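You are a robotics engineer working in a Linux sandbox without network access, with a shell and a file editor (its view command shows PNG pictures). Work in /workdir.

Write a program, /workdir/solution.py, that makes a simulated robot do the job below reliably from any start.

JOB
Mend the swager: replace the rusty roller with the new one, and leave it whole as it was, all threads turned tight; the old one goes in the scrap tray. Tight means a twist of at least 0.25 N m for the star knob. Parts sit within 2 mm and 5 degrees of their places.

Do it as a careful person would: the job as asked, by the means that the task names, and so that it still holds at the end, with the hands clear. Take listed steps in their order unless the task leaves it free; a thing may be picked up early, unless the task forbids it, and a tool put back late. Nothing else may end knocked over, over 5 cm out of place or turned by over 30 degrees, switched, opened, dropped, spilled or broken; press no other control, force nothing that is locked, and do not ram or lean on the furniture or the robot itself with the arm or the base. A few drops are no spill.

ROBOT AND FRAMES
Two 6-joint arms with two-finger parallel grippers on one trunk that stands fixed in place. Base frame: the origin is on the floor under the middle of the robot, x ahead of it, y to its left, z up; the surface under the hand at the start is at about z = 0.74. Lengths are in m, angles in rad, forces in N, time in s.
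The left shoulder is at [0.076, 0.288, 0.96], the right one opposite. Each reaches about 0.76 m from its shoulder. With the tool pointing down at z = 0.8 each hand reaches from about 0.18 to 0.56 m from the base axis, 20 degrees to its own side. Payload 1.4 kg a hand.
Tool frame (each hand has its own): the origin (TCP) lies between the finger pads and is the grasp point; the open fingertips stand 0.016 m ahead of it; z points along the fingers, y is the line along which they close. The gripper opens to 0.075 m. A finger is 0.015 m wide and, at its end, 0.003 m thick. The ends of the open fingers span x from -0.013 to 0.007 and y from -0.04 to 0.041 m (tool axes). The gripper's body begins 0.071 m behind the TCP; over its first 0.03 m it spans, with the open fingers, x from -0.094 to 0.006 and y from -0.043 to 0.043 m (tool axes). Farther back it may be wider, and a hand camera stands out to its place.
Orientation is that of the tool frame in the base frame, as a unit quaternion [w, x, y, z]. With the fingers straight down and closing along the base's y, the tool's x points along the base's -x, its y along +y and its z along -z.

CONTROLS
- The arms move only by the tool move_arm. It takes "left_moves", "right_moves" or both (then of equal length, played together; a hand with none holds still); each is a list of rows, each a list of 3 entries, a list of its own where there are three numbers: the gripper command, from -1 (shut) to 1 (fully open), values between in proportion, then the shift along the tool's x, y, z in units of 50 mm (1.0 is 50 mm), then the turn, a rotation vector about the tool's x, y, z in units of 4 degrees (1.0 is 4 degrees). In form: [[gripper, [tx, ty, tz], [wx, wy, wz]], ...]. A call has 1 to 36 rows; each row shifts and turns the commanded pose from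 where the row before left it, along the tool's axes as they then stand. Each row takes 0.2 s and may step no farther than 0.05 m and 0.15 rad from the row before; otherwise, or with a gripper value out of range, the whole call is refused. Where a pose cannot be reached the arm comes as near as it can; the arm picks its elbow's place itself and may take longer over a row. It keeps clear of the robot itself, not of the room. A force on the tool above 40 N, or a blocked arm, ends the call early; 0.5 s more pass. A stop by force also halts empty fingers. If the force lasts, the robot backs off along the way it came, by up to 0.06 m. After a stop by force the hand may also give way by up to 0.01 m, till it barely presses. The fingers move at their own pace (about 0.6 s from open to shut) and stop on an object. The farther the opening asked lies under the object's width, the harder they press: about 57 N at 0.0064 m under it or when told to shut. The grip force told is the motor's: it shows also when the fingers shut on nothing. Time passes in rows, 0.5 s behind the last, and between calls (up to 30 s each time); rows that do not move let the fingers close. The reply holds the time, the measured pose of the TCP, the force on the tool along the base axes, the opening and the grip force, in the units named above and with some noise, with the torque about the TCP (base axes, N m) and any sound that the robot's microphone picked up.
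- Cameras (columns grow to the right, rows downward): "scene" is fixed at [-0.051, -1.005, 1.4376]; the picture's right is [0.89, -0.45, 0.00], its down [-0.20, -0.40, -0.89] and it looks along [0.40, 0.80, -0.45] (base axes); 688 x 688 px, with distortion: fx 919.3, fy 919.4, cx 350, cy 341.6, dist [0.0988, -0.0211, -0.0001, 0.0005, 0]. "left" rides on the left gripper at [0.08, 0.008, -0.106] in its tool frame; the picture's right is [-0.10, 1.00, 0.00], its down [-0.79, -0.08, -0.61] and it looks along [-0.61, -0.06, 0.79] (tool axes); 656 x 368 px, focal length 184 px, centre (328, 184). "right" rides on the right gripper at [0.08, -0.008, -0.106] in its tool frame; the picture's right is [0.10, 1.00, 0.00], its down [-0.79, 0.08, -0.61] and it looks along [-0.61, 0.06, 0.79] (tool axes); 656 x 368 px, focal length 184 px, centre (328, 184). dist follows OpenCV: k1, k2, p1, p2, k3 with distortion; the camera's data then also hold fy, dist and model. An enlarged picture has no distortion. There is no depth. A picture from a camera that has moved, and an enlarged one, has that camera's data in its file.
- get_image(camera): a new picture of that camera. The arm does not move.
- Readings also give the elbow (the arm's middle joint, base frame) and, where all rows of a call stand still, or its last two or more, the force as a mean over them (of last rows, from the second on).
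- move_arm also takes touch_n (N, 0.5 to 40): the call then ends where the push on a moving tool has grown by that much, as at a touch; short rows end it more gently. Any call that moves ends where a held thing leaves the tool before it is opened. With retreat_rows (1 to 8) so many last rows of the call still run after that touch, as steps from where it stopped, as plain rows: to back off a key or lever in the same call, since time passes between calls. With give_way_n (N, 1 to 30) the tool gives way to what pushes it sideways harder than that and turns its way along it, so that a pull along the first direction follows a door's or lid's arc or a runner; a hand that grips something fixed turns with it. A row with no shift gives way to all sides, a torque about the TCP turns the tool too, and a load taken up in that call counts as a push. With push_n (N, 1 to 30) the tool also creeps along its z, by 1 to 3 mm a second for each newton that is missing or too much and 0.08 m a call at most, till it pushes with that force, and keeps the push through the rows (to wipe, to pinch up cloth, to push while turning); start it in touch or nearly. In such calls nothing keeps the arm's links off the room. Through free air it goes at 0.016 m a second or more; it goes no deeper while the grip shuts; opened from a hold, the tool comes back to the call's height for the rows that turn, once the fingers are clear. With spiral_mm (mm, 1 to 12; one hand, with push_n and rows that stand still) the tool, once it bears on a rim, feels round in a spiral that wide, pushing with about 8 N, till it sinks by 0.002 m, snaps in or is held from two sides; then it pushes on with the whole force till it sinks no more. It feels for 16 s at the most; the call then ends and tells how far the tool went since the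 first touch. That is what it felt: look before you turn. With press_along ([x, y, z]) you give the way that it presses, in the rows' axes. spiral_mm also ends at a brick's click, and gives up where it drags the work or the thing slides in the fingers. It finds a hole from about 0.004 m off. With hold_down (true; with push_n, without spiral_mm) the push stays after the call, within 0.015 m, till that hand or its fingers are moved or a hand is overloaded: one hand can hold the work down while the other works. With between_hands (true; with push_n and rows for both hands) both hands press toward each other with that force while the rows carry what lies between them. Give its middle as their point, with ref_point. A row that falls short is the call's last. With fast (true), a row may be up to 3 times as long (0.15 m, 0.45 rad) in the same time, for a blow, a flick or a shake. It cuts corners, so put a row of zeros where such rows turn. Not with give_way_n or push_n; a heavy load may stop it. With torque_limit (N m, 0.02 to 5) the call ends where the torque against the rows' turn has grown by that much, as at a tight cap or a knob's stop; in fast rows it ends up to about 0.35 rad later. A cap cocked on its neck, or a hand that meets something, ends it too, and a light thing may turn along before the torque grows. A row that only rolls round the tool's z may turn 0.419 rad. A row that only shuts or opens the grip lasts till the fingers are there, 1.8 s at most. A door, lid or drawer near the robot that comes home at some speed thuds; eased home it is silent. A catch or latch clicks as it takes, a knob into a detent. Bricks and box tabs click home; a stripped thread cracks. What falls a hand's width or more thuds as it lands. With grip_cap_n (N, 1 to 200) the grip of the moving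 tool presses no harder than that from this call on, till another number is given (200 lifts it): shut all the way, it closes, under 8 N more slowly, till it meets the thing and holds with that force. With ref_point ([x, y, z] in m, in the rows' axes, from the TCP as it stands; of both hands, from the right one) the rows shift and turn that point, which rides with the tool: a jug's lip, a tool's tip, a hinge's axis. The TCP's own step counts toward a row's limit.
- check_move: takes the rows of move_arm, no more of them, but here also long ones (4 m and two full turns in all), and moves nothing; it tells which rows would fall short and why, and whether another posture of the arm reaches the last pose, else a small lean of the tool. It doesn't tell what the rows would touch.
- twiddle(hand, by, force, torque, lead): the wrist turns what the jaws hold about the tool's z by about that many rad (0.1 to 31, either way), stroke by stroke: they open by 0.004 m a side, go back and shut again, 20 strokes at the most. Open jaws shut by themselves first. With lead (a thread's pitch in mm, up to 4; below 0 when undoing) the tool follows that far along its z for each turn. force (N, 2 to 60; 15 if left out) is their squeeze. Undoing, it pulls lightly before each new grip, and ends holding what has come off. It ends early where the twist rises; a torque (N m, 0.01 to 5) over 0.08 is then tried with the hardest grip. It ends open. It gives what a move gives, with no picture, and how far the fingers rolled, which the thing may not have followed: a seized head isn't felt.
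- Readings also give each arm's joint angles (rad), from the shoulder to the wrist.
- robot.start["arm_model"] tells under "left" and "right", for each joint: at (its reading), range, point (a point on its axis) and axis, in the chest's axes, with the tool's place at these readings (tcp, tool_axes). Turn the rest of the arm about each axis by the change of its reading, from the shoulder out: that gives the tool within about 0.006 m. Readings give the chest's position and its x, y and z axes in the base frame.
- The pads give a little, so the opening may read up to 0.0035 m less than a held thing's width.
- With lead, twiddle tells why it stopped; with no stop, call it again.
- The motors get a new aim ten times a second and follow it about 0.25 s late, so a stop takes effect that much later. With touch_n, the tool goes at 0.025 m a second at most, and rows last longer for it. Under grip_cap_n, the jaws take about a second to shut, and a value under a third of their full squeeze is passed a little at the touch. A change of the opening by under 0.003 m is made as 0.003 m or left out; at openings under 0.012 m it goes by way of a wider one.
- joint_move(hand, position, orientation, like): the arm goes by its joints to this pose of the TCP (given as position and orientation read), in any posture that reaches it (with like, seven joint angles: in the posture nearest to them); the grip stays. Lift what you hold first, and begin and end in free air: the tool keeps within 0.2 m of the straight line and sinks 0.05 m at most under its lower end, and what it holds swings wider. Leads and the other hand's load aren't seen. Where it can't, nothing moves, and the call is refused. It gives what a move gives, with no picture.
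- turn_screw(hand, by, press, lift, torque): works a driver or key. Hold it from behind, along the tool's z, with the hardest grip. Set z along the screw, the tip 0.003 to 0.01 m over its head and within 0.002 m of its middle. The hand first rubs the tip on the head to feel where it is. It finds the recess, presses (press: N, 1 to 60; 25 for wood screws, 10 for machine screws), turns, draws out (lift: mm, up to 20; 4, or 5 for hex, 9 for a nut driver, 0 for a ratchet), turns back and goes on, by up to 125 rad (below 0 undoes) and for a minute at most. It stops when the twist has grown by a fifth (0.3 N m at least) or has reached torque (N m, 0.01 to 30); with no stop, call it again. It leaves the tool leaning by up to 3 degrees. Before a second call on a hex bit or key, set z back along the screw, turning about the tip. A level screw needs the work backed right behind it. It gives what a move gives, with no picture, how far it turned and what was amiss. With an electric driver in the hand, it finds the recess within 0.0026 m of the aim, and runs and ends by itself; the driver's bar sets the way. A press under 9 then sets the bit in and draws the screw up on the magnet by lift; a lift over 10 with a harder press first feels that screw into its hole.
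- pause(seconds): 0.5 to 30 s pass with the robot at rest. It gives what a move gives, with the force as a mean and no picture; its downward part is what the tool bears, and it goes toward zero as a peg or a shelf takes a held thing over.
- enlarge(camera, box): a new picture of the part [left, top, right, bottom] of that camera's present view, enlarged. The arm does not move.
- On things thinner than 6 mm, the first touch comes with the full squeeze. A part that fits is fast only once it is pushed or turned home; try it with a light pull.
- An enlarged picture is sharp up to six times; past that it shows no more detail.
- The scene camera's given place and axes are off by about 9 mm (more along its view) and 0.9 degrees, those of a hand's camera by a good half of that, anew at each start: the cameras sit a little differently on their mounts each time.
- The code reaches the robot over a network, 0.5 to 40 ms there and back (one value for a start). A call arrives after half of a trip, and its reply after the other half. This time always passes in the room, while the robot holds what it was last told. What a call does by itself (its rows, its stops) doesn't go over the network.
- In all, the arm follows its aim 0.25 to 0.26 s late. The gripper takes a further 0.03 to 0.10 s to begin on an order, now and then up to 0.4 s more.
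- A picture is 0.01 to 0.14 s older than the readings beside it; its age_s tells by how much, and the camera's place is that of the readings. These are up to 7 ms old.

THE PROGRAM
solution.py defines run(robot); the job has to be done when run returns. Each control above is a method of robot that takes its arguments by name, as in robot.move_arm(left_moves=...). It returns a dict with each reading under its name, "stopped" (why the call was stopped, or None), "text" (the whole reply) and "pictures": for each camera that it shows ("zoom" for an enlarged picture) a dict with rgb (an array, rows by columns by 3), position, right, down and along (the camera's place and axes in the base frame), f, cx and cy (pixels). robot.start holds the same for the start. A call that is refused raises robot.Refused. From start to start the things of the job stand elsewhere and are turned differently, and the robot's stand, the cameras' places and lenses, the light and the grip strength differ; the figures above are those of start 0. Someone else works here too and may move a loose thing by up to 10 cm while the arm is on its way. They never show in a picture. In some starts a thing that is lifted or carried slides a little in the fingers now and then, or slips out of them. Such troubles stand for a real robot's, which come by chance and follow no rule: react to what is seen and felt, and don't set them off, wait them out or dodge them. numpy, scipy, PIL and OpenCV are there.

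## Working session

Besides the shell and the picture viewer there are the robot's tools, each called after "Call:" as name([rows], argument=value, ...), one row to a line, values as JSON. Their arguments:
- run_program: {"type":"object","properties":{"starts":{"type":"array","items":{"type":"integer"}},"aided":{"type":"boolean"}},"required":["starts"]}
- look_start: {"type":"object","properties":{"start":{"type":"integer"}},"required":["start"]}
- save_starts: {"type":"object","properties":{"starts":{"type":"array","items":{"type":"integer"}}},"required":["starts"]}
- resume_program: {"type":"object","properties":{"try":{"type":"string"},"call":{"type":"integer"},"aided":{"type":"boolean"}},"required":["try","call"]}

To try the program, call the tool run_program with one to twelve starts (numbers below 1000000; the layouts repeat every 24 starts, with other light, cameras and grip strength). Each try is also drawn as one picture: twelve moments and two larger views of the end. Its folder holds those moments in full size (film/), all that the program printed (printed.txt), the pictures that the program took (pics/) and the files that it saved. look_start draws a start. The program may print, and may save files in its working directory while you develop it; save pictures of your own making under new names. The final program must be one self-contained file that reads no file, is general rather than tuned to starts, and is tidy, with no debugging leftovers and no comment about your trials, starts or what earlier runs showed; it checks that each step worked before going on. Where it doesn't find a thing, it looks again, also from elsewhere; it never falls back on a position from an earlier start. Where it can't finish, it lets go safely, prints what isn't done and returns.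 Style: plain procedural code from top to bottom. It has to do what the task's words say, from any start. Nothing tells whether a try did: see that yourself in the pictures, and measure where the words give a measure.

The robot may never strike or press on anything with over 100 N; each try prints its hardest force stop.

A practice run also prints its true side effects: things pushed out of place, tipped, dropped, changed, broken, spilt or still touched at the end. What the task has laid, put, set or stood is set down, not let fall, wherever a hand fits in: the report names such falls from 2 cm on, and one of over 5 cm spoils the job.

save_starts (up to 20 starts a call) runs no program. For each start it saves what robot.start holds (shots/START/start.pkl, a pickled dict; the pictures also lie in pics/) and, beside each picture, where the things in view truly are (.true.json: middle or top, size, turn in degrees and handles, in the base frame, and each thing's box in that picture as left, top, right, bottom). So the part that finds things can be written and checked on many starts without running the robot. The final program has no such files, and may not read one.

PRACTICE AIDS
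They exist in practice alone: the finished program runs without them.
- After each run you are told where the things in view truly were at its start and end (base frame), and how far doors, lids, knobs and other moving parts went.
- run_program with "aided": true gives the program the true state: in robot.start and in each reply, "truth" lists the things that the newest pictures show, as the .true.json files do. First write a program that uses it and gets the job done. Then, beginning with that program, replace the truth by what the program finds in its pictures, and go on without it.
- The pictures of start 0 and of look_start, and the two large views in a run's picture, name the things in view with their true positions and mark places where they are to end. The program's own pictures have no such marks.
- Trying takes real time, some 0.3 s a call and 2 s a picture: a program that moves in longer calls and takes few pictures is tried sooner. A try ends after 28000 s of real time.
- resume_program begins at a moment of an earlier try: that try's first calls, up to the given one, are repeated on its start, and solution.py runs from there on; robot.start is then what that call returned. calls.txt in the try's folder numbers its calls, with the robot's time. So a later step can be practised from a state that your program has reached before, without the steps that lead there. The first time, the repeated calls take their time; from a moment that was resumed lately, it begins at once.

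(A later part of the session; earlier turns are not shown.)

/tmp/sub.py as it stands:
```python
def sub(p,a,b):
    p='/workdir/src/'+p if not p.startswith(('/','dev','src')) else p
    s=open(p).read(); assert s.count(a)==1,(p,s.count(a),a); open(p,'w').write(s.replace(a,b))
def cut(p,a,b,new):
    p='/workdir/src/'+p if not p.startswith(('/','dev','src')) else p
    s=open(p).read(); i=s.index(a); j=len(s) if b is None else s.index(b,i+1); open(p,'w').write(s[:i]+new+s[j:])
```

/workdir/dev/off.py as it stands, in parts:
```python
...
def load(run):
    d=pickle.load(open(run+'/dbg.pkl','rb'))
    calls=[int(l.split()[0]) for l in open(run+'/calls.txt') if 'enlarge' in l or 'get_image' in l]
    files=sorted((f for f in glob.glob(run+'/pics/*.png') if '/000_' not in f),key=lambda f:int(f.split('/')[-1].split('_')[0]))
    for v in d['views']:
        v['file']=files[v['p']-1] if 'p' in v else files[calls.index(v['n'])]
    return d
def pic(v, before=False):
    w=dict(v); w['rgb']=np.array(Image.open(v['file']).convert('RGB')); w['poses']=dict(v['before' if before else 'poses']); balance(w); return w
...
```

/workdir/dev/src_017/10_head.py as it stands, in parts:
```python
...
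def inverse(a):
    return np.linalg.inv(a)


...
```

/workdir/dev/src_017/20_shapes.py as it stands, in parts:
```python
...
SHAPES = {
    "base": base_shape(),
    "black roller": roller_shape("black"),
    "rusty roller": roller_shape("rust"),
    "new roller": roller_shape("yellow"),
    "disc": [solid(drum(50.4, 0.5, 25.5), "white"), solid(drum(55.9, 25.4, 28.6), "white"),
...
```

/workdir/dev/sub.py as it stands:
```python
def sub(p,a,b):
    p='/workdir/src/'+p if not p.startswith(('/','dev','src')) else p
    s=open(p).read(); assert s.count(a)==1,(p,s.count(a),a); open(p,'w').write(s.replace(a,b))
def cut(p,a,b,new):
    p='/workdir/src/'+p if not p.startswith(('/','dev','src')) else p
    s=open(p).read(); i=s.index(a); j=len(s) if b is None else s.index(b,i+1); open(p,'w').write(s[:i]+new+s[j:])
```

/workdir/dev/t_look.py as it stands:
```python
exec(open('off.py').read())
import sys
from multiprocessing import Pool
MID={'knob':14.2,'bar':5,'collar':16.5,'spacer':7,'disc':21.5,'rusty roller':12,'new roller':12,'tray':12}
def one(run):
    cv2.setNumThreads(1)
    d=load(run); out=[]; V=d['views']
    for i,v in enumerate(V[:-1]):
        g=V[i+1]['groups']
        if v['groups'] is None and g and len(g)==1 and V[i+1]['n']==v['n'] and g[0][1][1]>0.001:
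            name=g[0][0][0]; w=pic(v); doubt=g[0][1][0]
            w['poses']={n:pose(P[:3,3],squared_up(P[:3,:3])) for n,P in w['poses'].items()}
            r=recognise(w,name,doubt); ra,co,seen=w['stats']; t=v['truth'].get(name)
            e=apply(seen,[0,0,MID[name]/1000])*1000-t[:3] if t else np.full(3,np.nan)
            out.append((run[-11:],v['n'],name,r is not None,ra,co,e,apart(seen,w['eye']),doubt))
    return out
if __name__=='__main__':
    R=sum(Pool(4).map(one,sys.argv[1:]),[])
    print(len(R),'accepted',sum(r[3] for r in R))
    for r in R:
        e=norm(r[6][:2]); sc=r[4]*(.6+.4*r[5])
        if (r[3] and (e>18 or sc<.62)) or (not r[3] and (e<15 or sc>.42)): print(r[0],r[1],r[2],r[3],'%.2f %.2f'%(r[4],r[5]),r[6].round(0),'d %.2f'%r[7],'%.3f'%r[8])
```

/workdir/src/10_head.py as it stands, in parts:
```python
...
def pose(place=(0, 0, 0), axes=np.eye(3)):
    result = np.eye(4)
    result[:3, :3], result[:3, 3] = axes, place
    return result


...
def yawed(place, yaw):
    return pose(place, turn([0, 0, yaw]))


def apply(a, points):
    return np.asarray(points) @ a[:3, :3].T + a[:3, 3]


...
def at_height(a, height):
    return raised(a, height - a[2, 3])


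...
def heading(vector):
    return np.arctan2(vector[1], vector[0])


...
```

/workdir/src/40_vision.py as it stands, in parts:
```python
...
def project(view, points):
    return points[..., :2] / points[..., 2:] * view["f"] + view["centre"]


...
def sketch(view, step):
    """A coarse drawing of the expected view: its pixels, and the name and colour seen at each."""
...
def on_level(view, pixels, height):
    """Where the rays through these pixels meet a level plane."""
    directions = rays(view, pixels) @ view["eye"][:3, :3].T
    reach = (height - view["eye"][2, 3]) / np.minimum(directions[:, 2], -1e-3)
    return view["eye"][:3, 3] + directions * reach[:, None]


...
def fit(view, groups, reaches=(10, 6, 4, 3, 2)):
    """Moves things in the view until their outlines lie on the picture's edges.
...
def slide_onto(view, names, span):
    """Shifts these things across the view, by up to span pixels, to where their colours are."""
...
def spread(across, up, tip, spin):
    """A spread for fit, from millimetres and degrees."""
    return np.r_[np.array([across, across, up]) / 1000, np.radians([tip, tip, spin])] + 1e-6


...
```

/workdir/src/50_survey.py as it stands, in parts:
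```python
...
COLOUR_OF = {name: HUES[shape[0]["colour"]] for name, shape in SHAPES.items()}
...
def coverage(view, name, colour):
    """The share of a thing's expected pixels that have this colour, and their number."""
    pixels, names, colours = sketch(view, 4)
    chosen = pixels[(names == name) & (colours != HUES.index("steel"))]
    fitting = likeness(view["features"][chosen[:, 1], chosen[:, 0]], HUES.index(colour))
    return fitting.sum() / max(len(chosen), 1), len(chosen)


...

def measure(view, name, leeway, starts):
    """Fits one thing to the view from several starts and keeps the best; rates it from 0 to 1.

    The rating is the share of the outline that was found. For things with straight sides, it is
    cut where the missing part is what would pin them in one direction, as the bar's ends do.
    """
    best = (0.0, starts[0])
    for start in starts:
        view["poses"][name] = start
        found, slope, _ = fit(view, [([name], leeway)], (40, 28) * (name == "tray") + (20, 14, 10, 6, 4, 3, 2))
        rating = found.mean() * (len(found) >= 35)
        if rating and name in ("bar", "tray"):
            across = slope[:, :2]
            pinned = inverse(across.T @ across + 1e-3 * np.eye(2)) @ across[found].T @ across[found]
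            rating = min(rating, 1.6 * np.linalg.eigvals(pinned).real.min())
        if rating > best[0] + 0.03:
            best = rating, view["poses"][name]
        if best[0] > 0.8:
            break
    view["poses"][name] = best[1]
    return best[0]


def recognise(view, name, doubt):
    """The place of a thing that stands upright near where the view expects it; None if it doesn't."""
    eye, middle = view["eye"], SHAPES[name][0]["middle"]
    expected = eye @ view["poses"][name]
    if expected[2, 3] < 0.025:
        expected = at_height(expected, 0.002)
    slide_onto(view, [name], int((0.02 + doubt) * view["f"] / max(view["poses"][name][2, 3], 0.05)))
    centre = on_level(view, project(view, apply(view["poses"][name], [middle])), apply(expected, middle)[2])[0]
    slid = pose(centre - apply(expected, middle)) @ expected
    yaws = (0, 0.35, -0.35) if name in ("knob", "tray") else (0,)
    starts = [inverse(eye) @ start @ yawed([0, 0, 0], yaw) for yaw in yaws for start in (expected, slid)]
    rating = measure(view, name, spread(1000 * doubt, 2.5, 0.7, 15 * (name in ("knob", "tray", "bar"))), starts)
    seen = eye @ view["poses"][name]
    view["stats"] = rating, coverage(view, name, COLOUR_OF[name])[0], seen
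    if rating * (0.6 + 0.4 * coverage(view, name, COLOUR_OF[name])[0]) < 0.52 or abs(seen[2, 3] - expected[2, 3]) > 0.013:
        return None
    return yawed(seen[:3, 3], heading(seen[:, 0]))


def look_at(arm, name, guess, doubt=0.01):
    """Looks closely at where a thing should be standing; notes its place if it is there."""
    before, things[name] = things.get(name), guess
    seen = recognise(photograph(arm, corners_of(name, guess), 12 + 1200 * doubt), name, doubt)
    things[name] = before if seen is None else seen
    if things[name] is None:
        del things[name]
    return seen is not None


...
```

View /tmp/a.png

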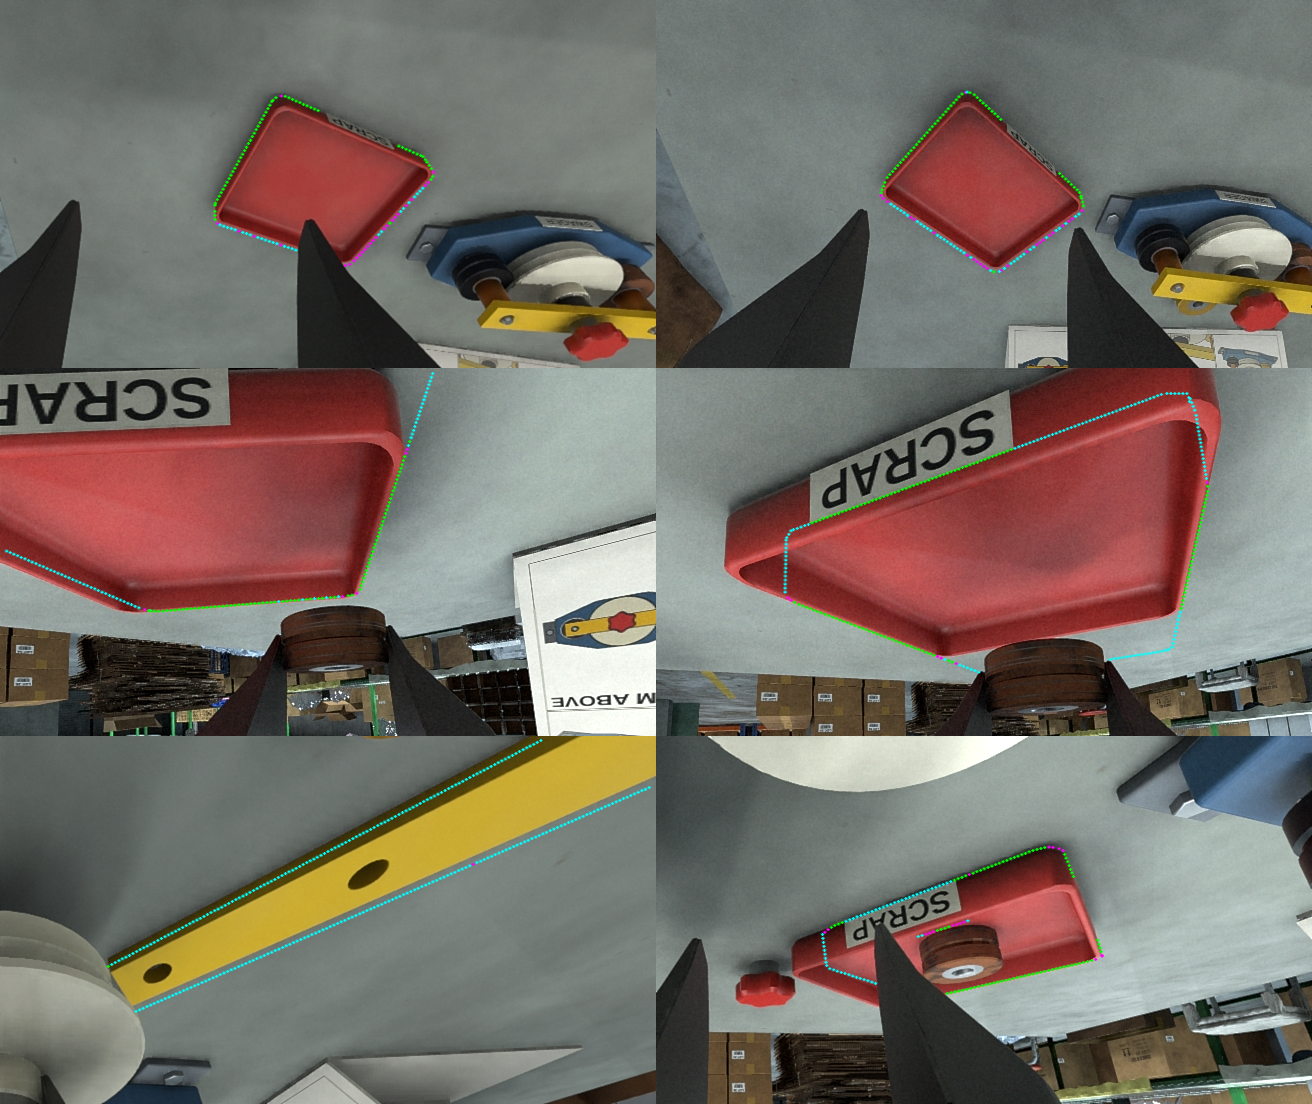

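```bash
cd /workdir/dev; cat > q.py <<'E'
exec(open('sub.py').read())
cut('50_survey.py','def measure(view','def look_at(','''def measure(view, name, leeway, starts):
    """Fits one thing to the view from several starts and keeps the best; rates it from 0 to 1.

    The rating is the share of the outline that was found. For things with straight sides, it is
    cut where the missing part is what would pin them in one direction, as the bar's ends do.
    """
    best = (0.0, view["poses"][name])
    for start in starts:
        view["poses"][name] = start
        found, slope, _ = fit(view, [([name], leeway)], (28, 20, 14, 10, 6, 4, 3, 2))
        rating = found.mean() * (len(found) >= 35)
        if rating and name in ("bar", "tray"):
            across = slope[:, :2]
            pinned = inverse(across.T @ across + 1e-3 * np.eye(2)) @ across[found].T @ across[found]
            rating = min(rating, 1.6 * np.linalg.eigvals(pinned).real.min())
        if rating > best[0] + 0.03:
            best = rating, view["poses"][name]
        if best[0] > 0.8:
            break
    view["poses"][name] = best[1]
    return best[0]


def variants(view, name, expected, doubt):
    """Poses to start a fit from: as expected, turned, and slid on the level to where its colour is."""
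    eye, middle = view["eye"], SHAPES[name][0]["middle"]
    for yaw in {"knob": (0, 0.35, -0.35), "tray": (0, 0.3, -0.3, 0.6, -0.6, 1, -1, 1.57)}.get(name, (0,)):
        place = expected @ yawed([0, 0, 0], yaw)
        yield inverse(eye) @ place
        view["poses"][name] = inverse(eye) @ place
        slide_onto(view, [name], int((0.02 + doubt) * view["f"] / max(view["poses"][name][2, 3], 0.05)))
        centre = apply(place, middle)
        shift = on_level(view, project(view, apply(view["poses"][name], [middle])), centre[2])[0] - centre
        yield inverse(eye) @ pose(shift) @ place


def recognise(view, name, doubt):
    """The place of a thing that stands upright near where the view expects it; None if it doesn't."""
    expected = view["eye"] @ view["poses"][name]
    if expected[2, 3] < 0.025:
        expected = at_height(expected, 0.002)
    leeway = spread(1000 * doubt, 1.5 + 200 * doubt, 0.5 + 40 * doubt, 15 * (name in ("knob", "tray", "bar")))
    rating = measure(view, name, leeway, variants(view, name, expected, doubt))
    rating *= 0.6 + 0.4 * coverage(view, name, COLOUR_OF[name])[0]
    seen = view["eye"] @ view["poses"][name]
    if rating < 0.53 or abs(seen[2, 3] - expected[2, 3]) > 0.01 + 0.4 * doubt:
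        return None
    return yawed(seen[:3, 3], heading(seen[:, 0]))


''')
sub('dev/../t_look.py' if 0 else '/workdir/dev/t_look.py',"r=recognise(w,name,doubt); ra,co,seen=w['stats'];","r=recognise(w,name,doubt); ra,co,seen=LAST[0],coverage(w,name,COLOUR_OF[name])[0],w['eye']@w['poses'][name];")
sub('/workdir/dev/t_look.py',"def one(run):","LAST=[0]; _m=measure\ndef measure(*a):\n    LAST[0]=_m(*a); return LAST[0]\ndef one(run):")
E
python q.py; time python t_look.py ../runs/016_start* ../runs/017_start*
```

```text
281 accepted 222
/016_start0 20 new roller False 0.00 0.65 [-0. 15. -0.] d 0.38 0.025
/016_start1 219 rusty roller True 0.86 0.73 [-2. 18. -9.] d 0.66 0.025
/017_start1 393 tray False 0.90 0.95 [  3.   2. -21.] d 0.75 0.025
017_start13 204 bar False 0.00 0.95 [ -5. -10.   0.] d 0.18 0.025
017_start13 231 rusty roller True 0.68 0.56 [ 0. -1.  5.] d 0.14 0.006
/017_start2 194 tray True 0.95 0.98 [16. 13. -6.] d 0.55 0.025
/017_start2 270 tray True 0.88 0.98 [-2. 25.  0.] d 0.53 0.025
/017_start5 223 tray True 0.66 0.76 [  8. -12. -10.] d 0.23 0.025
/017_start5 236 rusty roller False 0.46 0.27 [-2. -2. -1.] d 0.15 0.006
/017_start8 256 tray True 0.82 0.99 [-8. 27.  1.] d 0.39 0.025
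/017_start8 301 tray False 0.43 0.96 [  3. -11.   0.] d 0.32 0.025
real	0m28.244s
user	0m54.179s
sys	0m0.495s
```

```bash
cd /workdir/dev; cat > q.py <<'E'
exec(open('off.py').read())
for run,n in (('017_start5',236),('017_start13',231),('016_start1',212),('017_start5',238)):
    d=load('../runs/'+run); V=d['views']
    v=[v for v in V if v['n']==n and v['groups']][-1]; w=pic(v)
    px,names,cols=sketch(w,4)
    for nm in ('rusty roller','tray'):
        c=px[(names==nm)&(cols!=1)]; f=w['features'][c[:,1],c[:,0]]
        print(run,nm,np.percentile(f,[10,50,90],axis=0).T.round(2).tolist())
E
python q.py; cat ../src/50_survey.py | sed -n '/^def look_at/,$p' | head -20
```

```text
017_start5 rusty roller [[0.36, 0.73, 1.03], [0.09, 0.23, 0.35], [0.25, 0.35, 0.6]]
017_start5 tray [[0.63, 0.87, 1.15], [-0.01, 0.02, 0.06], [0.74, 0.93, 1.19]]
017_start13 rusty roller [[0.36, 0.61, 0.79], [0.09, 0.22, 0.32], [0.24, 0.33, 0.46]]
017_start13 tray [[0.61, 0.86, 1.09], [-0.02, 0.01, 0.05], [0.43, 0.69, 0.89]]
016_start1 rusty roller [[0.39, 0.61, 0.77], [0.08, 0.24, 0.34], [0.31, 0.42, 0.64]]
016_start1 tray [[0.61, 0.94, 1.21], [-0.03, 0.02, 0.09], [0.55, 0.8, 1.04]]
017_start5 rusty roller [[0.12, 0.34, 0.43], [-0.03, 0.13, 0.27], [0.34, 0.69, 1.09]]
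017_start5 tray [[0.01, 0.76, 1.09], [-0.04, 0.0, 0.06], [0.33, 0.88, 1.36]]
def look_at(arm, name, guess, doubt=0.01):
    """Looks closely at where a thing should be standing; notes its place if it is there."""
    before, things[name] = things.get(name), guess
    seen = recognise(photograph(arm, corners_of(name, guess), 12 + 1200 * doubt), name, doubt)
    things[name] = before if seen is None else seen
    if things[name] is None:
        del things[name]
    return seen is not None


def guesses(view, name):
    """Places on the bench where patches of a thing's colour lie that nothing else accounts for."""
    if "drawn" not in view:
        view["drawn"] = sketch(view, 2)[1]
    alike = [other for other in view["poses"] if other != name and (
        TELLTALE[other] == TELLTALE[name] or other in mounted or other in GRIPPER)]
    known = cv2.resize(np.isin(view["drawn"], alike).astype(np.uint8), view["rgb"].shape[1::-1])
    size = np.ptp(corners_of(name, np.eye(4)), axis=0)
    found = []
    for pixels in patches(view, TELLTALE[name], 20, cv2.dilate(known, np.ones((7, 7), np.uint8)) == 0):
```

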